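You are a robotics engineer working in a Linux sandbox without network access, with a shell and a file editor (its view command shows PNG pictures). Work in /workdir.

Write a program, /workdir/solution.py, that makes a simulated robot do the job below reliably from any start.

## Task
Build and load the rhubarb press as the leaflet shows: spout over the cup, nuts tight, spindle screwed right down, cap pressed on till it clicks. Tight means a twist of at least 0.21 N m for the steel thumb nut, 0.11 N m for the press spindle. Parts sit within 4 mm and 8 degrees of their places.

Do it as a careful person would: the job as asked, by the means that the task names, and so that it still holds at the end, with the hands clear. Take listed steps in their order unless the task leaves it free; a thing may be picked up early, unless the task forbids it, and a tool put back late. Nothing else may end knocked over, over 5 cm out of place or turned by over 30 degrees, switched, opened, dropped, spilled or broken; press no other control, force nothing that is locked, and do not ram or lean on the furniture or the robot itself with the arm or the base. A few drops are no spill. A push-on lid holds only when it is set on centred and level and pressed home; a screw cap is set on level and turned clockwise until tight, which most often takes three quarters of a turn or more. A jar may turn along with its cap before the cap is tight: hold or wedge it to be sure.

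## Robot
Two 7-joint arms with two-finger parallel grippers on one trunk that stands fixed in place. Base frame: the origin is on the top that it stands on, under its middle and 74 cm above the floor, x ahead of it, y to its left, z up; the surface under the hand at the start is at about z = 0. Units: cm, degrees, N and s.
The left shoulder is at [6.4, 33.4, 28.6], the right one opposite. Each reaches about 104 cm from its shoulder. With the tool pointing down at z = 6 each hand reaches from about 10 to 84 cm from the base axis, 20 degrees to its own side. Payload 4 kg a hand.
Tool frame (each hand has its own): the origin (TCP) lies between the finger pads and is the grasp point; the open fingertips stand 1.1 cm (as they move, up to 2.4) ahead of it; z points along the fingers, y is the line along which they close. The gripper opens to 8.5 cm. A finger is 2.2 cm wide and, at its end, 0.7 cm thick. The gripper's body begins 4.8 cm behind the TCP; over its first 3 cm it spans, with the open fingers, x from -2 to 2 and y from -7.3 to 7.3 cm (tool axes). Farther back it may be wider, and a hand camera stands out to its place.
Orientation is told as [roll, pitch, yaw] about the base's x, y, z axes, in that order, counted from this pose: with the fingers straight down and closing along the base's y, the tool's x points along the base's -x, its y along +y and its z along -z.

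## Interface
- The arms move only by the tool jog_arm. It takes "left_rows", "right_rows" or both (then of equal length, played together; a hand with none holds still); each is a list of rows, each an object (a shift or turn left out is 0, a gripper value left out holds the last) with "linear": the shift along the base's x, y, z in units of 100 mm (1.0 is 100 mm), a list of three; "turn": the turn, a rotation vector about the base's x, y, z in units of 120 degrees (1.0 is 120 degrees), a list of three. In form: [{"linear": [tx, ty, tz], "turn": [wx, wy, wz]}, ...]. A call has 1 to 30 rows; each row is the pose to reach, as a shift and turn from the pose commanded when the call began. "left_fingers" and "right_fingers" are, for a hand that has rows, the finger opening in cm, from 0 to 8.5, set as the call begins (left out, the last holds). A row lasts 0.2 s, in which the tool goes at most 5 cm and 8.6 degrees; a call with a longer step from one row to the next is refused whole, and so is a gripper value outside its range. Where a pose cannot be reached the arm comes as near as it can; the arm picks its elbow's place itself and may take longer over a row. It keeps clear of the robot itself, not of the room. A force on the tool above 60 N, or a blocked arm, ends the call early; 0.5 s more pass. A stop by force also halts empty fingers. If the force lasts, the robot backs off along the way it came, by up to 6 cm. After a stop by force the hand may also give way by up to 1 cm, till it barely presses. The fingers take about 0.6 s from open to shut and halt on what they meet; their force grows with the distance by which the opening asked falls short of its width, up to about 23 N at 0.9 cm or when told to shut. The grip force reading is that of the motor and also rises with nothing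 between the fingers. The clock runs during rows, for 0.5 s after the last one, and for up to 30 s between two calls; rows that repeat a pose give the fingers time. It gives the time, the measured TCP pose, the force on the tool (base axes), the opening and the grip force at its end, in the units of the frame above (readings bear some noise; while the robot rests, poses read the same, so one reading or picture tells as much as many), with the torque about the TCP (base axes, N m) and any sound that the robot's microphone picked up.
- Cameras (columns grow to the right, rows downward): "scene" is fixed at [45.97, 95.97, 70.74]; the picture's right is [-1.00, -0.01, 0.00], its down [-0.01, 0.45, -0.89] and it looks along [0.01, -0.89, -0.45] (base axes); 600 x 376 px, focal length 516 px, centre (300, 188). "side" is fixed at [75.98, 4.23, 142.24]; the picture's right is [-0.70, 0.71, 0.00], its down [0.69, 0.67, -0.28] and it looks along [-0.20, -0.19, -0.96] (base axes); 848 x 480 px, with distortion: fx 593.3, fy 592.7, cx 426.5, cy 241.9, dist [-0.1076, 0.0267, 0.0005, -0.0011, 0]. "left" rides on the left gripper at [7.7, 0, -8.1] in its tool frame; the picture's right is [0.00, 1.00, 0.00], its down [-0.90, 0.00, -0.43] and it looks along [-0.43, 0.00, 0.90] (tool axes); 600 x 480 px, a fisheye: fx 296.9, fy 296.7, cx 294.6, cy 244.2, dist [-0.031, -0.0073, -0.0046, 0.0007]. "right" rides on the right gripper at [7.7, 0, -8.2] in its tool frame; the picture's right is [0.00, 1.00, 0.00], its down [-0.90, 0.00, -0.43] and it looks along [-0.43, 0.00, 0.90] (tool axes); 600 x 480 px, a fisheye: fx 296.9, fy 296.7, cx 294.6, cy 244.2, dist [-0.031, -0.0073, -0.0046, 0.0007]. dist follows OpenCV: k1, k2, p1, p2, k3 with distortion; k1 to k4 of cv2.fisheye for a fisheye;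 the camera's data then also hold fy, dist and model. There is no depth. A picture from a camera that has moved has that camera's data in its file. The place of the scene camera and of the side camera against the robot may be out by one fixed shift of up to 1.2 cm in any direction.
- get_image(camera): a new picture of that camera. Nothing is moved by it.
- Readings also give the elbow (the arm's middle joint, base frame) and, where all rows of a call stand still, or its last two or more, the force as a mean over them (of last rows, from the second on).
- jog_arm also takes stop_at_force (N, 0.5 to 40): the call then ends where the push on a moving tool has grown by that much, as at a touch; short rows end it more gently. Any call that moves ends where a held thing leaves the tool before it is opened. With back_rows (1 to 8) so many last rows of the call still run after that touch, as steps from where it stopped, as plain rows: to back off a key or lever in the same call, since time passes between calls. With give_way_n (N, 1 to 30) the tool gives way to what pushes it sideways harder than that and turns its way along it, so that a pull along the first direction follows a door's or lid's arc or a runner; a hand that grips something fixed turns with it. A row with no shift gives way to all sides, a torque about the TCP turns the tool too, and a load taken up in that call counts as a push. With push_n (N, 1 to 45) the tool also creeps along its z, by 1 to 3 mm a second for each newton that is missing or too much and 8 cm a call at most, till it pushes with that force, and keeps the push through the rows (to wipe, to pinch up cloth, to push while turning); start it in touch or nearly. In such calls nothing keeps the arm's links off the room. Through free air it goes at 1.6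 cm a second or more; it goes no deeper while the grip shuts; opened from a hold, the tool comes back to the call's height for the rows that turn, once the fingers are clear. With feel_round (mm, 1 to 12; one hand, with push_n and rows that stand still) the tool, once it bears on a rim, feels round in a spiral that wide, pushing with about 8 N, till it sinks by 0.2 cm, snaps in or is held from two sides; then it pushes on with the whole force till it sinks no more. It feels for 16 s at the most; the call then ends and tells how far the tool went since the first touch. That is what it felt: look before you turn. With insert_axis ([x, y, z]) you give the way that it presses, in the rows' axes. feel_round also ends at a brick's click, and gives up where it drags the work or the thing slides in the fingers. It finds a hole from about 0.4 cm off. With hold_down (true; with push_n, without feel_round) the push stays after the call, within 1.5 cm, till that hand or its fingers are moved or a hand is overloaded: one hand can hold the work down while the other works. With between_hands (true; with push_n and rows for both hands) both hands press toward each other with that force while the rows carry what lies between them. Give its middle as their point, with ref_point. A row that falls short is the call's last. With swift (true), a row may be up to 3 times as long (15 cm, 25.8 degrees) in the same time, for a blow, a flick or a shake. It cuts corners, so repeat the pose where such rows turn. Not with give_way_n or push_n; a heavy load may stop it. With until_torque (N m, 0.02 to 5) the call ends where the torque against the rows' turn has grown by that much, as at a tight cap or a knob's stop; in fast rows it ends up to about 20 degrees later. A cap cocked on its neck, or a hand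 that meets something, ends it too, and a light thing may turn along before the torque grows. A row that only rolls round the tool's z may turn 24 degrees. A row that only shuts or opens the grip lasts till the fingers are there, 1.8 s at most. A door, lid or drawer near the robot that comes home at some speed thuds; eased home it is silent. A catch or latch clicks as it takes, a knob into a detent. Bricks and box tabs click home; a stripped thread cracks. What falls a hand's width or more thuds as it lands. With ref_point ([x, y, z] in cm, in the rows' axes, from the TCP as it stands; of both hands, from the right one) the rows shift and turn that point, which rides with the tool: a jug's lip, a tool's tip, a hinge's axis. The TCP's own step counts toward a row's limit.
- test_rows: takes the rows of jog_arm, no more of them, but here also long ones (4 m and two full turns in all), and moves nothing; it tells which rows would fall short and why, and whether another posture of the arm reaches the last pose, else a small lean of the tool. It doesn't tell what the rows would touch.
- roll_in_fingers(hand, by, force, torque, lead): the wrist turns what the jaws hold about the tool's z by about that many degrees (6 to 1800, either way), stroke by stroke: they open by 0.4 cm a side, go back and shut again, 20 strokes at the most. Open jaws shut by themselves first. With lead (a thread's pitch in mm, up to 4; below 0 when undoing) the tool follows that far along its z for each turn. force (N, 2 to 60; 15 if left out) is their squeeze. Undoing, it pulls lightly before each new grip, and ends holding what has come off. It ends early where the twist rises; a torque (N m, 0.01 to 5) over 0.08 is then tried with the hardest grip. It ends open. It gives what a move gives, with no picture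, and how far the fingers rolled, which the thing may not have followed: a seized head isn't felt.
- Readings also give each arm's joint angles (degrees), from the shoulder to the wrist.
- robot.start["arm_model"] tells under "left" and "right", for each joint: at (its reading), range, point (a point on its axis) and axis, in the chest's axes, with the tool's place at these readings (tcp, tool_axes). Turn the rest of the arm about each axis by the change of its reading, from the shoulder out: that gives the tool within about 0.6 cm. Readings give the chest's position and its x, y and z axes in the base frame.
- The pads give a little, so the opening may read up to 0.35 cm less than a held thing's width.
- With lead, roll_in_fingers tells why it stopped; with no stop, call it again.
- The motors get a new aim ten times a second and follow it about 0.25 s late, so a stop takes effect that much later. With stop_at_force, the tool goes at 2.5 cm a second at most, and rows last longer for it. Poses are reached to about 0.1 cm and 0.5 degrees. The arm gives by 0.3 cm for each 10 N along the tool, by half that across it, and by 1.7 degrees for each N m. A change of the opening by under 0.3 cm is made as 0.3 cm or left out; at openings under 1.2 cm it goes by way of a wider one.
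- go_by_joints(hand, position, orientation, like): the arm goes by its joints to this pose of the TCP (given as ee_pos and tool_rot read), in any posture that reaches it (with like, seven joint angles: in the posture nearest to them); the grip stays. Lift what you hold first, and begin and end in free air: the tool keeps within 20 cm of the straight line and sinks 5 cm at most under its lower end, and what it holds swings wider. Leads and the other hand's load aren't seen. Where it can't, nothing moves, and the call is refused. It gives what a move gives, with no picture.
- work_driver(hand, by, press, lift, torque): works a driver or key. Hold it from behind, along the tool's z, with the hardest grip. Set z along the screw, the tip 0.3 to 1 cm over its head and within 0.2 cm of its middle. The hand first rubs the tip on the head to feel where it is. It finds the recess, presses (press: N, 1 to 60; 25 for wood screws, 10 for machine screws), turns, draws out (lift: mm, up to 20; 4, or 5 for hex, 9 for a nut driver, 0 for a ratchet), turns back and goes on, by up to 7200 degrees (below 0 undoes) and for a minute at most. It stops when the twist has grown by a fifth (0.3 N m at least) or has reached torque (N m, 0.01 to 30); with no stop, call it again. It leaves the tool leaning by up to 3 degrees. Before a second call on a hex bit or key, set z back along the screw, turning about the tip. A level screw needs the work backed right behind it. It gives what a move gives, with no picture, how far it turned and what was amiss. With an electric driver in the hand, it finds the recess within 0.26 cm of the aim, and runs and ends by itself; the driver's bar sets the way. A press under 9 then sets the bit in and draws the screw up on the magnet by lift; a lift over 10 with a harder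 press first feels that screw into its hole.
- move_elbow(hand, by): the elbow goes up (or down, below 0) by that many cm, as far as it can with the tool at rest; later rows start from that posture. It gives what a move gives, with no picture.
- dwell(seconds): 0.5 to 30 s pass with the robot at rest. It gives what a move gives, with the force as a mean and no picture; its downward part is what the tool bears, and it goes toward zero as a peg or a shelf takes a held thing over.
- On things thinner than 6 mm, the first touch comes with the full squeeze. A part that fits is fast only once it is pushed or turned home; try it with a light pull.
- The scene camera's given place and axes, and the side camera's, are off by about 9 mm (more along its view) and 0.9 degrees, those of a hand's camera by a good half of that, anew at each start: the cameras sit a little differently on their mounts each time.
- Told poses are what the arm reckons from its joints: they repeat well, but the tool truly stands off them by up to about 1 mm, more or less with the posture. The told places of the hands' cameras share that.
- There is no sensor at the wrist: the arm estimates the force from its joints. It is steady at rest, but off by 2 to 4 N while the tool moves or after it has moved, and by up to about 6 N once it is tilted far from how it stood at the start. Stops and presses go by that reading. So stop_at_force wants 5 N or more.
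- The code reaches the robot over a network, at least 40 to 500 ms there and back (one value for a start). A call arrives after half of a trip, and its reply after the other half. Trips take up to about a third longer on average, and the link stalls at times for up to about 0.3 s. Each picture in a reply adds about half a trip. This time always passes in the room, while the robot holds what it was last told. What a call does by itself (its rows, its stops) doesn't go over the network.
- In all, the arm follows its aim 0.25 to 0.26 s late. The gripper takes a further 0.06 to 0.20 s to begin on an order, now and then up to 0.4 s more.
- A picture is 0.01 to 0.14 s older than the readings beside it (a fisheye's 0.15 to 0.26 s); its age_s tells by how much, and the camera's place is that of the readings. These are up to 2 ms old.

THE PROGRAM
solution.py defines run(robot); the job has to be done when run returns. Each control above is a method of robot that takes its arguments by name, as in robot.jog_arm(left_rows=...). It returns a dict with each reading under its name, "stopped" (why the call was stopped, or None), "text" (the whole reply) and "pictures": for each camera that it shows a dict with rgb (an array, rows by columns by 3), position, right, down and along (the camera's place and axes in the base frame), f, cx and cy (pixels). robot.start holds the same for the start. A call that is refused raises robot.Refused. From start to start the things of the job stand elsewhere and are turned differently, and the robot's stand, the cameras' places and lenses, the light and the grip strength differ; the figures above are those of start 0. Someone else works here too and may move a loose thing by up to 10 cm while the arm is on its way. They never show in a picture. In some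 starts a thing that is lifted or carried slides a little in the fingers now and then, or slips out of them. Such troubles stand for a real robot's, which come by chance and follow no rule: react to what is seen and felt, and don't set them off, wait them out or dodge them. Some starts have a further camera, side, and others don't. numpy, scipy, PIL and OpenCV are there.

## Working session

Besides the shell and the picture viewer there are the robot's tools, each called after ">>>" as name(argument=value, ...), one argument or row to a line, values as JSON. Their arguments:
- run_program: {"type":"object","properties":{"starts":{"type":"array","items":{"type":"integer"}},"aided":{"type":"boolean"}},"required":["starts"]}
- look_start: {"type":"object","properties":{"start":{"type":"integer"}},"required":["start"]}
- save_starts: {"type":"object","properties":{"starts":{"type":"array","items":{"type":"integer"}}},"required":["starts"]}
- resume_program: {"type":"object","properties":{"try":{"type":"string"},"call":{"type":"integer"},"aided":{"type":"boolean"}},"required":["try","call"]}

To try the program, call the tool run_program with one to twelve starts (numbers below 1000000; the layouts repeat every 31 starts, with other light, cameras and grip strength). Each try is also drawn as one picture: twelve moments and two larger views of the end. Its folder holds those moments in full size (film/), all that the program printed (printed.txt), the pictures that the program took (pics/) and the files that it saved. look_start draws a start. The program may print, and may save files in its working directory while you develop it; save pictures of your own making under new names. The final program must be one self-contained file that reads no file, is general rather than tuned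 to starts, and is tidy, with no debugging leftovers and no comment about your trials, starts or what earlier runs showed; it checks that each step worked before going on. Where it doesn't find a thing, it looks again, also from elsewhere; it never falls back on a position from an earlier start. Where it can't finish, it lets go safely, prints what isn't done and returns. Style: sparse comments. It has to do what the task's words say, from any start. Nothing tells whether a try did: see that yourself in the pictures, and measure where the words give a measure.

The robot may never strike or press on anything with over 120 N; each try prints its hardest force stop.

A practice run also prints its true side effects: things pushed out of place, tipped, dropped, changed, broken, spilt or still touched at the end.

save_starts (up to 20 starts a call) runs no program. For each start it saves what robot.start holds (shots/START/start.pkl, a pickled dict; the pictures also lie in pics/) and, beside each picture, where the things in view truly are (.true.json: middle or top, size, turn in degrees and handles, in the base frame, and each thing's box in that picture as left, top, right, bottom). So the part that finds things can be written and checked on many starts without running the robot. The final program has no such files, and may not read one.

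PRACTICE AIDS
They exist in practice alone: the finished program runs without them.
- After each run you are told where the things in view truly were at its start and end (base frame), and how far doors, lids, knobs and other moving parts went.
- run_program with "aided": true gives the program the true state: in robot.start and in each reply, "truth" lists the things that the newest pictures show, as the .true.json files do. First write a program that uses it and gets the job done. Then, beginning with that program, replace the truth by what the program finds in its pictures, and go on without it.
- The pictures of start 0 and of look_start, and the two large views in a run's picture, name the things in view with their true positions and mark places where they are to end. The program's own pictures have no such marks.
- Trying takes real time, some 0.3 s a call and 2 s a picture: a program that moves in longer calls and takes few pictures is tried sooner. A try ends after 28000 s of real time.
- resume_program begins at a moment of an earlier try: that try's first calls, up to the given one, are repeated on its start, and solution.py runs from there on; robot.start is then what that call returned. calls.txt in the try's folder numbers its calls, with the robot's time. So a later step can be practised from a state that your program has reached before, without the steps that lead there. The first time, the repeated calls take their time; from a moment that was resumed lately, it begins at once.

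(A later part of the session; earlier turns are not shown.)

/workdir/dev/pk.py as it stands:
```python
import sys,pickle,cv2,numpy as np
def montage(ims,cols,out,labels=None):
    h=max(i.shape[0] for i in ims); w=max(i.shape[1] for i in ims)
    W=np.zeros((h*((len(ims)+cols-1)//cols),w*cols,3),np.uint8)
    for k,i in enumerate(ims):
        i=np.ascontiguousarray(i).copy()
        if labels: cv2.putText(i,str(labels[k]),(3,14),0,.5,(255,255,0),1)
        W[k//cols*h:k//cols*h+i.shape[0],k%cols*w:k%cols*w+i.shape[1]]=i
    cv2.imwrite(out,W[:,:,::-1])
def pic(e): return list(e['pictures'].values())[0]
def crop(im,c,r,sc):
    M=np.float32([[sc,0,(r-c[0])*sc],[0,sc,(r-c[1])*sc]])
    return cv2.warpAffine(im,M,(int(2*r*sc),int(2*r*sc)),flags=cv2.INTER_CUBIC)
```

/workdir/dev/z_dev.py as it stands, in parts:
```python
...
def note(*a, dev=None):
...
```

```bash
cd /workdir && python3 dev/verify.py <<'EOF'
: press base middle [54.1, -35.7, 9.2], turned 135.0 degrees; juice cup middle [58.4, -31.4, 2.8], turned 122.0 degrees; juice strainer middle [58.3, -31.4, 4.1], turned -76.0 degrees; juice pan middle [52.7, -37.2, 6.7], turned 134.0 degrees; press basket middle [51.6, -38.2, 8.9], turned 137.0 degrees; rhubarb pulp bag middle [51.8, -38.2, 6.9], turned -134.0 degrees; drain disc middle [51.7, -38.1, 8.2], turned 148.0 degrees; rhubarb pulp bag middle [51.7, -38.2, 9.6], turned -45.0 degrees; press plate middle [51.6, -38.2, 11.9], turned 68.0 degrees; press beam middle [51.7, -38.2, 16.7], turned -45.0 degrees; press handle middle [51.7, -38.2, 19.7], turned -61.0 degrees; steel thumb nut middle [45.8, -32.3, 18.4], turned 101.0 degrees; steel thumb nut middle [57.5, -44.0, 18.4], turned 178.0 degrees; press spindle middle [51.7, -38.2, 17.4], turned 28.0 degrees;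 spindle cap middle [51.7, -38.2, 21.2], turned 124.0 degrees
: press base middle [51.2, -37.1, 9.2], turned 42.0 degrees; juice cup middle [55.4, -41.5, 2.8], turned -145.0 degrees; juice strainer middle [55.4, -41.5, 4.1], turned -173.0 degrees; juice pan middle [49.8, -35.4, 6.7], turned 43.0 degrees; press basket middle [48.9, -34.6, 8.9], turned 157.0 degrees; rhubarb pulp bag middle [48.9, -34.6, 9.6], turned -138.0 degrees; drain disc middle [48.8, -34.5, 8.2], turned 48.0 degrees; rhubarb pulp bag middle [48.8, -34.5, 6.9], turned 42.0 degrees; press plate middle [49.0, -34.5, 11.9], turned -47.0 degrees; press beam middle [48.9, -34.4, 16.7], turned 42.0 degrees; press handle middle [48.9, -34.3, 19.7], turned -122.0 degrees; steel thumb nut middle [42.7, -40.1, 18.4], turned 103.0 degrees; steel thumb nut middle [55.0, -28.9, 18.4], turned 9.0 degrees; press spindle middle [48.9, -34.4, 17.4], turned -122.0 degrees; spindle cap middle [48.9, -34.4, 21.2], turned 11.0 degrees
: press base middle [44.4, -33.4, 9.2], turned 44.0 degrees; juice cup middle [48.6, -37.7, 2.8], turned -75.0 degrees; juice strainer middle [48.6, -37.8, 4.1], turned 85.0 degrees; juice pan middle [42.9, -31.8, 6.7], turned 45.0 degrees; press basket middle [41.9, -30.8, 8.9], turned -45.0 degrees; rhubarb pulp bag middle [42.0, -30.9, 9.6], turned 134.0 degrees; drain disc middle [41.9, -31.0, 8.2], turned -63.0 degrees; rhubarb pulp bag middle [41.9, -30.9, 6.9], turned -46.0 degrees; press plate middle [42.0, -30.9, 11.9], turned 29.0 degrees; press beam middle [41.9, -30.9, 16.7], turned -136.0 degrees; press handle middle [42.0, -30.9, 19.7], turned -150.0 degrees; steel thumb nut middle [47.9, -25.1, 18.4], turned 86.0 degrees; steel thumb nut middle [35.9, -36.6, 18.4], turned 146.0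 degrees; press spindle middle [41.9, -30.9, 17.4], turned 121.0 degrees; spindle cap middle [41.9, -30.9, 21.2], turned 150.0 degrees
: press base middle [44.8, -39.6, 9.2], turned -131.0 degrees; juice cup middle [40.4, -35.6, 2.8], turned 126.0 degrees; juice strainer middle [40.4, -35.5, 4.1], turned -138.0 degrees; juice pan middle [46.6, -41.0, 6.7], turned -131.0 degrees; press basket middle [47.4, -41.9, 8.9], turned -153.0 degrees; rhubarb pulp bag middle [47.4, -41.8, 9.6], turned 139.0 degrees; drain disc middle [47.4, -41.9, 8.2], turned -127.0 degrees; rhubarb pulp bag middle [47.5, -41.9, 6.9], turned 49.0 degrees; press plate middle [47.6, -41.9, 11.9], turned 89.0 degrees; press beam middle [47.5, -41.8, 16.7], turned 49.0 degrees; press handle middle [47.5, -41.8, 19.7], turned 37.0 degrees; steel thumb nut middle [52.9, -35.6, 18.4], turned -102.0 degrees; steel thumb nut middle [42.1, -48.2, 18.4], turned 100.0 degrees; press spindle middle [47.5, -41.8, 17.4], turned 125.0 degrees; spindle cap middle [47.5, -41.8, 21.2], turned 75.0 degrees
: press base middle [62.7, -28.5, 9.2], turned 133.0 degrees; juice cup middle [67.1, -24.5, 2.8], turned -143.0 degrees; juice strainer middle [67.1, -24.5, 4.1], turned 171.0 degrees; juice pan middle [61.1, -30.0, 6.7], turned 134.0 degrees; press basket middle [60.1, -31.0, 8.9], turned 25.0 degrees; rhubarb pulp bag middle [60.2, -30.9, 9.6], turned -137.0 degrees; drain disc middle [60.2, -30.9, 8.2], turned -122.0 degrees; rhubarb pulp bag middle [60.0, -30.9, 6.9], turned -48.0 degrees; press plate middle [60.2, -30.9, 11.9], turned 14.0 degrees; press beam middle [60.2, -30.9, 16.7], turned 133.0 degrees; press handle middle [60.2, -31.0, 19.7], turned 0.0 degrees; steel thumb nut middle [54.5, -24.8, 18.4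], turned 118.0 degrees; steel thumb nut middle [65.8, -36.9, 18.4], turned 180.0 degrees; press spindle middle [60.2, -30.9, 17.4], turned 90.0 degrees; spindle cap middle [60.2, -30.9, 21.2], turned -108.0 degrees
: press base middle [46.7, -28.9, 9.2], turned 135.0 degrees; juice cup middle [51.1, -24.7, 2.8], turned 64.0 degrees; juice strainer middle [51.2, -24.7, 4.1], turned 80.0 degrees; juice pan middle [45.2, -30.4, 6.7], turned 135.0 degrees; press basket middle [44.2, -31.4, 8.9], turned -156.0 degrees; rhubarb pulp bag middle [44.2, -31.4, 9.6], turned 134.0 degrees; drain disc middle [44.2, -31.4, 8.2], turned 67.0 degrees; rhubarb pulp bag middle [44.2, -31.4, 6.9], turned 45.0 degrees; press plate middle [44.2, -31.4, 11.9], turned -109.0 degrees; press beam middle [44.2, -31.3, 16.7], turned -45.0 degrees; press handle middle [44.2, -31.3, 19.7], turned -104.0 degrees; steel thumb nut middle [50.1, -37.3, 18.4], turned 1.0 degrees; steel thumb nut middle [38.4, -25.5, 18.4], turned -121.0 degrees; press spindle middle [44.2, -31.3, 17.4], turned 76.0 degrees; spindle cap middle [44.2, -31.3, 21.2], turned 112.0 degrees
EOF
python3 - <<'PY'
import sys,glob,cv2; sys.path.insert(0,'/workdir/dev')
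from pk import *
fs=sorted(glob.glob('/workdir/runs/076_start181/pics/*.png'))[-19:-1]
montage([(255*(cv2.imread(f)[190:410,185:405,::-1]/255)**.7).astype('uint8') for f in fs],6,'/workdir/pics/m1.png',[f.split('/')[-1][:3] for f in fs])
PY
```

```text
14 parts; worst xy 0.18 (rhubarb pulp bag), z 0.00, turn 2
14 parts; worst xy 0.22 (juice strainer), z 0.00, turn 2
14 parts; worst xy 0.14 (juice strainer), z 0.00, turn 1
14 parts; worst xy 0.22 (juice strainer), z 0.00, turn 0
14 parts; worst xy 0.14 (rhubarb pulp bag), z 0.00, turn 4
14 parts; worst xy 0.29 (juice strainer), z 0.00, turn 2
```

View /workdir/pics/m1.png

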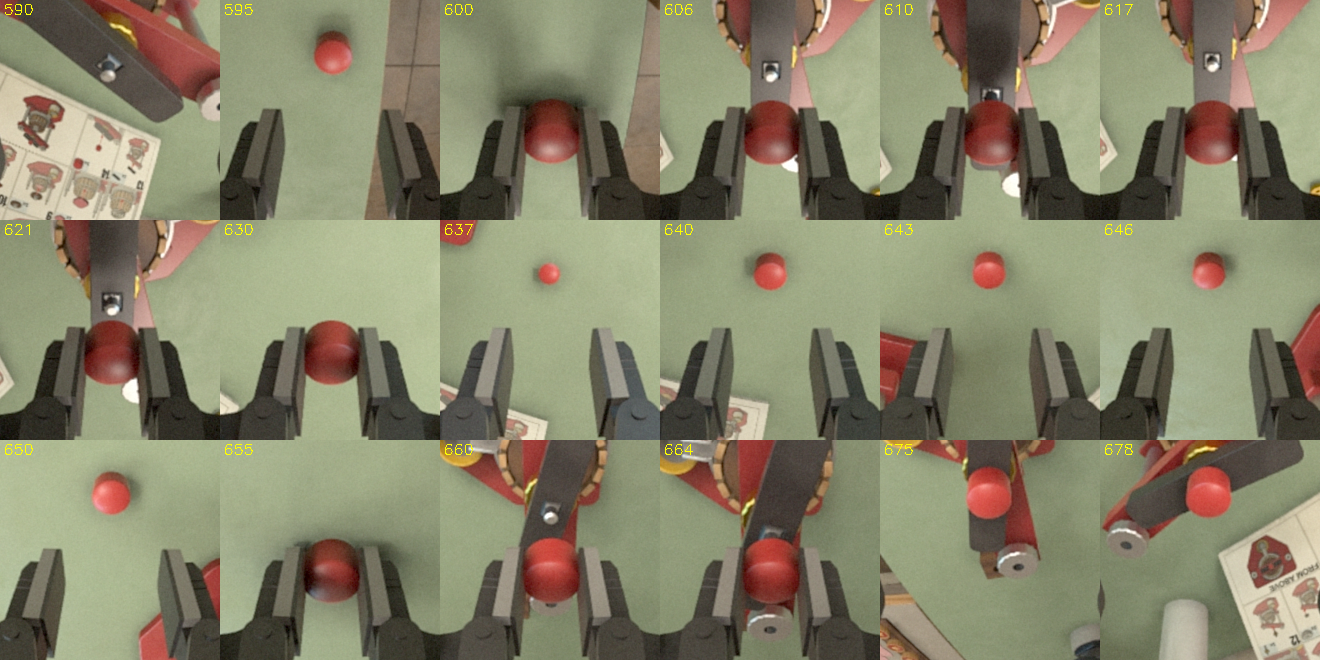

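>>> run_program(
  starts=[187,188,190,191,192,193],
)

```text
start 187: the program ran to its end; ended at 1388 s after 519 calls; force stops 0; side effects: none; picture: runs/077_start187/film.png
truly, at the start (base frame, cm): press base middle [54.1, -35.7, 9.2], turned 135.0 degrees; juice cup middle [61.4, -17.8, 1.8], turned 128.0 degrees; juice strainer middle [44.7, -11.0, 1.3], turned 29.0 degrees; juice pan middle [79.0, -42.1, 1.1], turned 143.0 degrees; press basket middle [95.1, -50.0, 2.9], turned -171.0 degrees; rhubarb pulp bag middle [67.3, -50.3, 0.9], turned 17.0 degrees; drain disc middle [61.5, -61.3, 0.5], turned -111.0 degrees; rhubarb pulp bag middle [48.7, -55.7, 0.9], turned 89.0 degrees; press plate middle [66.9, -27.7, 1.4], turned -136.0 degrees; press beam middle [19.1, -5.8, 0.9], turned 106.0 degrees; press handle middle [38.3, -38.9, 0.7], turned -59.0 degrees; steel thumb nut middle [48.8, -20.6, 0.8], turned -98.0 degrees; steel thumb nut middle [41.6, -21.4, 0.8], turned 117.0 degrees; press spindle middle [54.7, -13.2, 1.4], turned 67.0 degrees; spindle cap middle [39.1, -6.7, 0.9], turned -85.0 degrees; rhubarb press leaflet middle [24.5, -55.1, 13.3], turned 134.0 degrees
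truly, at the end (base frame, cm): press base middle [54.1, -35.7, 9.2], turned 135.0 degrees; juice cup middle [58.3, -31.6, 2.8], turned 128.0 degrees; juice strainer middle [58.3, -31.6, 4.1], turned -1.0 degrees; juice pan middle [52.6, -37.3, 6.7], turned 136.0 degrees; press basket middle [51.6, -38.3, 8.9], turned -108.0 degrees; rhubarb pulp bag middle [51.7, -38.1, 6.9], turned 45.0 degrees; drain disc middle [51.7, -38.2, 8.2], turned -114.0 degrees; rhubarb pulp bag middle [51.7, -38.2, 9.6], turned 135.0 degrees; press plate middle [51.6, -38.3, 11.9], turned -166.0 degrees; press beam middle [51.7, -38.2, 16.7], turned 135.0 degrees; press handle middle [51.7, -38.2, 19.7], turned -60.0 degrees; steel thumb nut middle [45.8, -32.3, 18.4], turned -122.0 degrees; steel thumb nut middle [57.5, -44.0, 18.4], turned 61.0 degrees; press spindle middle [51.7, -38.2, 17.4], turned 120.0 degrees; spindle cap middle [51.7, -38.2, 21.2], turned 153.0 degrees
the press is built and loaded

start 188: the program ran to its end; ended at 1418 s after 538 calls; force stops 0; side effects: none; picture: runs/077_start188/film.png
truly, at the start (base frame, cm): press base middle [55.9, -35.5, 9.2], turned 137.0 degrees; juice cup middle [54.7, -13.9, 1.8], turned -40.0 degrees; juice strainer middle [25.3, -0.8, 1.3], turned 128.0 degrees; juice pan middle [78.1, -44.1, 1.1], turned -26.0 degrees; press basket middle [93.7, -49.9, 2.9], turned -172.0 degrees; rhubarb pulp bag middle [65.1, -49.4, 0.9], turned 127.0 degrees; drain disc middle [73.7, -77.9, 0.5], turned -11.0 degrees; rhubarb pulp bag middle [69.8, -59.7, 0.9], turned 126.0 degrees; press plate middle [60.1, -66.2, 1.4], turned 149.0 degrees; press beam middle [24.9, -16.2, 0.9], turned -137.0 degrees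; press handle middle [36.2, -29.7, 0.7], turned 154.0 degrees; steel thumb nut middle [43.3, -19.5, 0.8], turned -35.0 degrees; steel thumb nut middle [43.5, -28.1, 0.8], turned 131.0 degrees; press spindle middle [40.3, -7.8, 1.4], turned 125.0 degrees; spindle cap middle [35.4, 0.2, 0.9], turned 60.0 degrees; rhubarb press leaflet middle [31.9, -49.6, 13.3], turned 134.0 degrees
truly, at the end (base frame, cm): press base middle [55.9, -35.5, 9.2], turned 137.0 degrees; juice cup middle [60.2, -31.2, 2.8], turned 6.0 degrees; juice strainer middle [60.2, -31.2, 4.1], turned 100.0 degrees; juice pan middle [54.3, -37.1, 6.7], turned 137.0 degrees; press basket middle [53.5, -38.1, 8.9], turned -112.0 degrees; rhubarb pulp bag middle [53.5, -38.2, 9.6], turned 138.0 degrees; drain disc middle [53.5, -37.9, 8.2], turned -27.0 degrees; rhubarb pulp bag middle [53.5, -38.0, 6.9], turned 137.0 degrees; press plate middle [53.6, -38.1, 11.9], turned -164.0 degrees; press beam middle [53.6, -38.1, 16.7], turned 137.0 degrees; press handle middle [53.6, -38.0, 19.7], turned 64.0 degrees; steel thumb nut middle [47.5, -32.3, 18.4], turned -88.0 degrees; steel thumb nut middle [59.5, -43.7, 18.4], turned 126.0 degrees; press spindle middle [53.6, -38.1, 17.4], turned 63.0 degrees; spindle cap middle [53.6, -38.1, 21.2], turned -73.0 degrees
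the press is built and loaded

start 190: the program ran to its end; ended at 1520 s after 587 calls; force stops 0; side effects: none; picture: runs/077_start190/film.png
truly, at the start (base frame, cm): press base middle [42.8, 47.0, 9.2], turned -135.0 degrees; juice cup middle [21.1, 39.4, 1.8], turned 98.0 degrees; juice strainer middle [26.6, 55.2, 1.3], turned -120.0 degrees; juice pan middle [54.8, 62.8, 1.1], turned -61.0 degrees; press basket middle [59.3, 84.1, 2.9], turned -35.0 degrees; rhubarb pulp bag middle [61.4, 44.1, 0.9], turned -10.0 degrees; drain disc middle [72.4, 53.5, 0.5], turned 57.0 degrees; rhubarb pulp bag middle [43.1, 71.4, 0.9], turned 109.0 degrees; press plate middle [70.6, 73.2, 1.4], turned 155.0 degrees; press beam middle [17.0, 12.7, 0.9], turned -91.0 degrees; press handle middle [38.2, 19.0, 0.7], turned 33.0 degrees; steel thumb nut middle [30.7, 36.4, 0.8], turned -103.0 degrees; steel thumb nut middle [34.5, 31.9, 0.8], turned -45.0 degrees; press spindle middle [28.1, 30.2, 1.5], turned 75.0 degrees; spindle cap middle [14.8, 29.9, 0.9], turned 29.0 degrees; spindle holder middle [29.2, 25.2, 2.3], turned -115.0 degrees
truly, at the end (base frame, cm): press base middle [42.8, 47.0, 9.2], turned -135.0 degrees; juice cup middle [38.6, 51.3, 2.8], turned 38.0 degrees; juice strainer middle [38.7, 51.3, 4.1], turned -150.0 degrees; juice pan middle [44.4, 45.5, 6.7], turned -134.0 degrees; press basket middle [45.3, 44.6, 8.9], turned -113.0 degrees; rhubarb pulp bag middle [45.4, 44.7, 9.6], turned -45.0 degrees; drain disc middle [45.3, 44.6, 8.2], turned 108.0 degrees; rhubarb pulp bag middle [45.3, 44.6, 6.9], turned 45.0 degrees; press plate middle [45.4, 44.6, 11.9], turned 80.0 degrees; press beam middle [45.4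, 44.6, 16.7], turned 45.0 degrees; press handle middle [45.4, 44.6, 19.7], turned 107.0 degrees; steel thumb nut middle [51.1, 50.4, 18.4], turned -53.0 degrees; steel thumb nut middle [39.4, 38.7, 18.4], turned -174.0 degrees; press spindle middle [45.4, 44.6, 17.4], turned -74.0 degrees; spindle cap middle [45.4, 44.6, 21.2], turned 13.0 degrees
pan: the pan slipped out of the fingers
the press is built and loaded

start 191: the program ran to its end; ended at 1436 s after 559 calls; force stops 0; side effects: none; picture: runs/077_start191/film.png
truly, at the start (base frame, cm): press base middle [54.1, -35.7, 9.2], turned 135.0 degrees; juice cup middle [47.4, -11.6, 1.8], turned 33.0 degrees; juice strainer middle [58.2, -17.4, 1.3], turned -10.0 degrees; juice pan middle [66.7, -52.0, 1.1], turned 137.0 degrees; press basket middle [82.9, -47.0, 2.9], turned 111.0 degrees; rhubarb pulp bag middle [45.2, -51.4, 0.9], turned -108.0 degrees; drain disc middle [77.7, -66.9, 0.5], turned 134.0 degrees; rhubarb pulp bag middle [52.5, -58.6, 0.9], turned -21.0 degrees; press plate middle [57.8, -70.2, 1.4], turned 103.0 degrees; press beam middle [20.4, -14.3, 0.9], turned 129.0 degrees; press handle middle [27.6, -33.6, 0.7], turned -48.0 degrees; steel thumb nut middle [36.5, -23.5, 0.8], turned 49.0 degrees; steel thumb nut middle [41.1, -44.5, 0.8], turned -73.0 degrees; press spindle middle [43.0, -19.9, 1.4], turned 121.0 degrees; spindle cap middle [37.6, -2.4, 0.9], turned 34.0 degrees; rhubarb press leaflet middle [27.7, -59.5, 13.3], turned 127.0 degrees
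truly, at the end (base frame, cm): press base middle [54.1, -35.7, 9.2], turned 135.0 degrees; juice cup middle [58.5, -31.5, 2.8], turned -28.0 degrees; juice strainer middle [58.6, -31.4, 4.1], turned -41.0 degrees; juice pan middle [52.6, -37.1, 6.7], turned 139.0 degrees; press basket middle [51.7, -38.1, 8.9], turned 90.0 degrees; rhubarb pulp bag middle [51.7, -38.1, 6.9], turned -45.0 degrees; drain disc middle [51.7, -38.2, 8.2], turned 121.0 degrees; rhubarb pulp bag middle [51.7, -38.1, 9.6], turned 45.0 degrees; press plate middle [51.7, -38.1, 11.9], turned 163.0 degrees; press beam middle [51.7, -38.1, 16.7], turned -45.0 degrees; press handle middle [51.7, -38.1, 19.7], turned -28.0 degrees; steel thumb nut middle [57.5, -44.0, 18.4], turned -27.0 degrees; steel thumb nut middle [45.8, -32.3, 18.4], turned -43.0 degrees; press spindle middle [51.7, -38.1, 17.4], turned 61.0 degrees; spindle cap middle [51.7, -38.1, 21.2], turned -25.0 degrees
the press is built and loaded

start 192: the program ran to its end; ended at 1441 s after 526 calls; force stops 0; side effects: none; picture: runs/077_start192/film.png
truly, at the start (base frame, cm): press base middle [45.3, -28.3, 9.2], turned 134.0 degrees; juice cup middle [47.6, -6.7, 1.8], turned 63.0 degrees; juice strainer middle [55.4, -15.4, 1.3], turned -74.0 degrees; juice pan middle [67.8, -36.3, 1.1], turned 142.0 degrees; press basket middle [83.3, -41.0, 2.9], turned -127.0 degrees; rhubarb pulp bag middle [36.7, -40.0, 0.9], turned -140.0 degrees; drain disc middle [71.2, -56.2, 0.5], turned 104.0 degrees; rhubarb pulp bag middle [58.1, -47.3, 0.9], turned 17.0 degrees; press plate middle [62.3, -65.6, 1.4], turned -51.0 degrees; press beam middle [20.4, 8.7, 0.9], turned 148.0 degrees; press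 handle middle [18.3, -11.5, 0.7], turned 156.0 degrees; steel thumb nut middle [41.9, -10.8, 0.8], turned -48.0 degrees; steel thumb nut middle [28.4, -20.7, 0.8], turned -51.0 degrees; press spindle middle [37.6, -0.3, 1.4], turned 112.0 degrees; spindle cap middle [36.2, 9.5, 0.9], turned -118.0 degrees; rhubarb press leaflet middle [28.4, -58.8, 13.3], turned 139.0 degrees
truly, at the end (base frame, cm): press base middle [45.3, -28.3, 9.2], turned 134.0 degrees; juice cup middle [49.8, -24.2, 2.8], turned 106.0 degrees; juice strainer middle [49.8, -24.1, 4.1], turned -76.0 degrees; juice pan middle [43.8, -29.8, 6.7], turned 135.0 degrees; press basket middle [42.8, -30.7, 8.9], turned -46.0 degrees; rhubarb pulp bag middle [42.6, -30.6, 9.6], turned -136.0 degrees; drain disc middle [42.8, -30.7, 8.2], turned 148.0 degrees; rhubarb pulp bag middle [42.8, -30.8, 6.9], turned 44.0 degrees; press plate middle [42.8, -30.8, 11.9], turned 23.0 degrees; press beam middle [42.8, -30.7, 16.7], turned 134.0 degrees; press handle middle [42.8, -30.7, 19.7], turned 121.0 degrees; steel thumb nut middle [37.0, -24.7, 18.4], turned -92.0 degrees; steel thumb nut middle [48.5, -36.7, 18.4], turned -43.0 degrees; press spindle middle [42.8, -30.7, 17.4], turned 29.0 degrees; spindle cap middle [42.8, -30.7, 21.2], turned -149.0 degrees
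the press is built and loaded

start 193: the program ran to its end; ended at 1903 s after 691 calls; force stops 0; side effects: none; picture: runs/077_start193/film.png
truly, at the start (base frame, cm): press base middle [42.0, -37.4, 9.2], turned -55.0 degrees; juice cup middle [53.6, -15.1, 1.8], turned -62.0 degrees; juice strainer middle [23.4, 7.0, 1.3], turned -108.0 degrees; juice pan middle [67.3, -33.5, 1.1], turned -134.0 degrees; press basket middle [90.9, -48.0, 2.9], turned 116.0 degrees; rhubarb pulp bag middle [80.8, -40.7, 0.9], turned 46.0 degrees; drain disc middle [67.1, -55.4, 0.5], turned 44.0 degrees; rhubarb pulp bag middle [60.7, -44.8, 0.9], turned -26.0 degrees; press plate middle [58.9, -60.7, 1.4], turned -160.0 degrees; press beam middle [15.3, -8.4, 0.9], turned -165.0 degrees; press handle middle [20.5, -30.3, 0.7], turned 135.0 degrees; steel thumb nut middle [44.9, -12.6, 0.8], turned -89.0 degrees; steel thumb nut middle [34.2, -23.5, 0.8], turned 155.0 degrees; press spindle middle [36.7, -2.4, 1.4], turned -173.0 degrees; spindle cap middle [27.0, -2.1, 0.9], turned 14.0 degrees; rhubarb press leaflet middle [31.4, -60.3, 13.3], turned 135.0 degrees
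truly, at the end (base frame, cm): press base middle [42.0, -37.4, 9.2], turned -55.0 degrees; juice cup middle [37.3, -40.8, 2.8], turned -162.0 degrees; juice strainer middle [37.3, -40.8, 4.1], turned -134.0 degrees; juice pan middle [43.8, -36.2, 6.7], turned -56.0 degrees; press basket middle [44.9, -35.3, 8.9], turned 80.0 degrees; rhubarb pulp bag middle [44.9, -35.4, 6.9], turned 34.0 degrees; drain disc middle [44.8, -35.2, 8.2], turned 110.0 degrees; rhubarb pulp bag middle [44.8, -35.2, 9.6], turned -55.0 degrees; press plate middle [44.9, -35.3, 11.9], turned -171.0 degrees; press beam middle [44.9, -35.4, 16.7], turned 125.0 degrees; press handle middle [44.9, -35.4, 19.7], turned 37.0 degrees; steel thumb nut middle [49.6, -42.2, 18.4], turned -170.0 degrees; steel thumb nut middle [40.1, -28.6, 18.4], turned 71.0 degrees; press spindle middle [44.9, -35.4, 17.4], turned -143.0 degrees; spindle cap middle [44.9, -35.4, 21.2], turned -117.0 degrees
spindle: the spindle ends +2.5 cm off its height
the press is built and loaded
```

```bash
cd /workdir && python3 dev/verify.py <<'EOF'
: press base middle [54.1, -35.7, 9.2], turned 135.0 degrees; juice cup middle [58.3, -31.6, 2.8], turned 128.0 degrees; juice strainer middle [58.3, -31.6, 4.1], turned -1.0 degrees; juice pan middle [52.6, -37.3, 6.7], turned 136.0 degrees; press basket middle [51.6, -38.3, 8.9], turned -108.0 degrees; rhubarb pulp bag middle [51.7, -38.1, 6.9], turned 45.0 degrees; drain disc middle [51.7, -38.2, 8.2], turned -114.0 degrees; rhubarb pulp bag middle [51.7, -38.2, 9.6], turned 135.0 degrees; press plate middle [51.6, -38.3, 11.9], turned -166.0 degrees; press beam middle [51.7, -38.2, 16.7], turned 135.0 degrees; press handle middle [51.7, -38.2, 19.7], turned -60.0 degrees; steel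 thumb nut middle [45.8, -32.3, 18.4], turned -122.0 degrees; steel thumb nut middle [57.5, -44.0, 18.4], turned 61.0 degrees; press spindle middle [51.7, -38.2, 17.4], turned 120.0 degrees; spindle cap middle [51.7, -38.2, 21.2], turned 153.0 degrees
: press base middle [55.9, -35.5, 9.2], turned 137.0 degrees; juice cup middle [60.2, -31.2, 2.8], turned 6.0 degrees; juice strainer middle [60.2, -31.2, 4.1], turned 100.0 degrees; juice pan middle [54.3, -37.1, 6.7], turned 137.0 degrees; press basket middle [53.5, -38.1, 8.9], turned -112.0 degrees; rhubarb pulp bag middle [53.5, -38.2, 9.6], turned 138.0 degrees; drain disc middle [53.5, -37.9, 8.2], turned -27.0 degrees; rhubarb pulp bag middle [53.5, -38.0, 6.9], turned 137.0 degrees; press plate middle [53.6, -38.1, 11.9], turned -164.0 degrees; press beam middle [53.6, -38.1, 16.7], turned 137.0 degrees; press handle middle [53.6, -38.0, 19.7], turned 64.0 degrees; steel thumb nut middle [47.5, -32.3, 18.4], turned -88.0 degrees; steel thumb nut middle [59.5, -43.7, 18.4], turned 126.0 degrees; press spindle middle [53.6, -38.1, 17.4], turned 63.0 degrees; spindle cap middle [53.6, -38.1, 21.2], turned -73.0 degrees
: press base middle [42.8, 47.0, 9.2], turned -135.0 degrees; juice cup middle [38.6, 51.3, 2.8], turned 38.0 degrees; juice strainer middle [38.7, 51.3, 4.1], turned -150.0 degrees; juice pan middle [44.4, 45.5, 6.7], turned -134.0 degrees; press basket middle [45.3, 44.6, 8.9], turned -113.0 degrees; rhubarb pulp bag middle [45.4, 44.7, 9.6], turned -45.0 degrees; drain disc middle [45.3, 44.6, 8.2], turned 108.0 degrees; rhubarb pulp bag middle [45.3, 44.6, 6.9], turned 45.0 degrees; press plate middle [45.4, 44.6, 11.9], turned 80.0 degrees; press beam middle [45.4, 44.6, 16.7], turned 45.0 degrees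; press handle middle [45.4, 44.6, 19.7], turned 107.0 degrees; steel thumb nut middle [51.1, 50.4, 18.4], turned -53.0 degrees; steel thumb nut middle [39.4, 38.7, 18.4], turned -174.0 degrees; press spindle middle [45.4, 44.6, 17.4], turned -74.0 degrees; spindle cap middle [45.4, 44.6, 21.2], turned 13.0 degrees
: press base middle [54.1, -35.7, 9.2], turned 135.0 degrees; juice cup middle [58.5, -31.5, 2.8], turned -28.0 degrees; juice strainer middle [58.6, -31.4, 4.1], turned -41.0 degrees; juice pan middle [52.6, -37.1, 6.7], turned 139.0 degrees; press basket middle [51.7, -38.1, 8.9], turned 90.0 degrees; rhubarb pulp bag middle [51.7, -38.1, 6.9], turned -45.0 degrees; drain disc middle [51.7, -38.2, 8.2], turned 121.0 degrees; rhubarb pulp bag middle [51.7, -38.1, 9.6], turned 45.0 degrees; press plate middle [51.7, -38.1, 11.9], turned 163.0 degrees; press beam middle [51.7, -38.1, 16.7], turned -45.0 degrees; press handle middle [51.7, -38.1, 19.7], turned -28.0 degrees; steel thumb nut middle [57.5, -44.0, 18.4], turned -27.0 degrees; steel thumb nut middle [45.8, -32.3, 18.4], turned -43.0 degrees; press spindle middle [51.7, -38.1, 17.4], turned 61.0 degrees; spindle cap middle [51.7, -38.1, 21.2], turned -25.0 degrees
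: press base middle [45.3, -28.3, 9.2], turned 134.0 degrees; juice cup middle [49.8, -24.2, 2.8], turned 106.0 degrees; juice strainer middle [49.8, -24.1, 4.1], turned -76.0 degrees; juice pan middle [43.8, -29.8, 6.7], turned 135.0 degrees; press basket middle [42.8, -30.7, 8.9], turned -46.0 degrees; rhubarb pulp bag middle [42.6, -30.6, 9.6], turned -136.0 degrees; drain disc middle [42.8, -30.7, 8.2], turned 148.0 degrees; rhubarb pulp bag middle [42.8, -30.8, 6.9], turned 44.0 degrees; press plate middle [42.8, -30.8, 11.9], turned 23.0 degrees; press beam middle [42.8, -30.7, 16.7], turned 134.0 degrees; press handle middle [42.8, -30.7, 19.7], turned 121.0 degrees; steel thumb nut middle [37.0, -24.7, 18.4], turned -92.0 degrees; steel thumb nut middle [48.5, -36.7, 18.4], turned -43.0 degrees; press spindle middle [42.8, -30.7, 17.4], turned 29.0 degrees; spindle cap middle [42.8, -30.7, 21.2], turned -149.0 degrees
: press base middle [42.0, -37.4, 9.2], turned -55.0 degrees; juice cup middle [37.3, -40.8, 2.8], turned -162.0 degrees; juice strainer middle [37.3, -40.8, 4.1], turned -134.0 degrees; juice pan middle [43.8, -36.2, 6.7], turned -56.0 degrees; press basket middle [44.9, -35.3, 8.9], turned 80.0 degrees; rhubarb pulp bag middle [44.9, -35.4, 6.9], turned 34.0 degrees; drain disc middle [44.8, -35.2, 8.2], turned 110.0 degrees; rhubarb pulp bag middle [44.8, -35.2, 9.6], turned -55.0 degrees; press plate middle [44.9, -35.3, 11.9], turned -171.0 degrees; press beam middle [44.9, -35.4, 16.7], turned 125.0 degrees; press handle middle [44.9, -35.4, 19.7], turned 37.0 degrees; steel thumb nut middle [49.6, -42.2, 18.4], turned -170.0 degrees; steel thumb nut middle [40.1, -28.6, 18.4], turned 71.0 degrees; press spindle middle [44.9, -35.4, 17.4], turned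 -143.0 degrees; spindle cap middle [44.9, -35.4, 21.2], turned -117.0 degrees
EOF
cmp solution.py /tmp/release_074.py && cmp solution.py runs/077_start193/solution.py && echo "final file = tried file"; grep -c "note(" solution.py; cat runs/07[4-7]_*/printed.txt | sed -E 's/^[a-z0-9]+: //; s/(cup|strainer|pan|basket|bag[12]|disc|plate|beam|nut[12]|spindle|handle|cap)/X/g' | sort | uniq -c | sort -rn; for d in runs/07[4-7]_*; do [ $(grep -c : $d/printed.txt) -gt 0 ] && echo -n "$(basename $d | cut -c10-) "; done; echo; grep -l slipped runs/07[4-7]_*/printed.txt | wc -l
```

```text
14 parts; worst xy 0.13 (press basket), z 0.00, turn 4
14 parts; worst xy 0.25 (juice strainer), z 0.00, turn 2
14 parts; worst xy 0.22 (rhubarb pulp bag), z 0.00, turn 1
14 parts; worst xy 0.31 (juice strainer), z 0.00, turn 4
14 parts; worst xy 0.23 (juice strainer), z 0.00, turn 1
14 parts; worst xy 0.20 (rhubarb pulp bag), z 0.00, turn 1
final file = tried file
0
     24 the press is built and loaded
     10 not where they were: X
      6 the fingers got no proper hold of the X
      6 the X slipped out of the fingers
      2 the thread of the X has not caught
      2 the X is not seen in the fingers
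      2 the X ends -0.5 cm off its height
      1 the X ends +2.5 cm off its height
      1 the X does not sit right
169 172 174 175 176 178 179 181 182 183 184 190 193 
4
```

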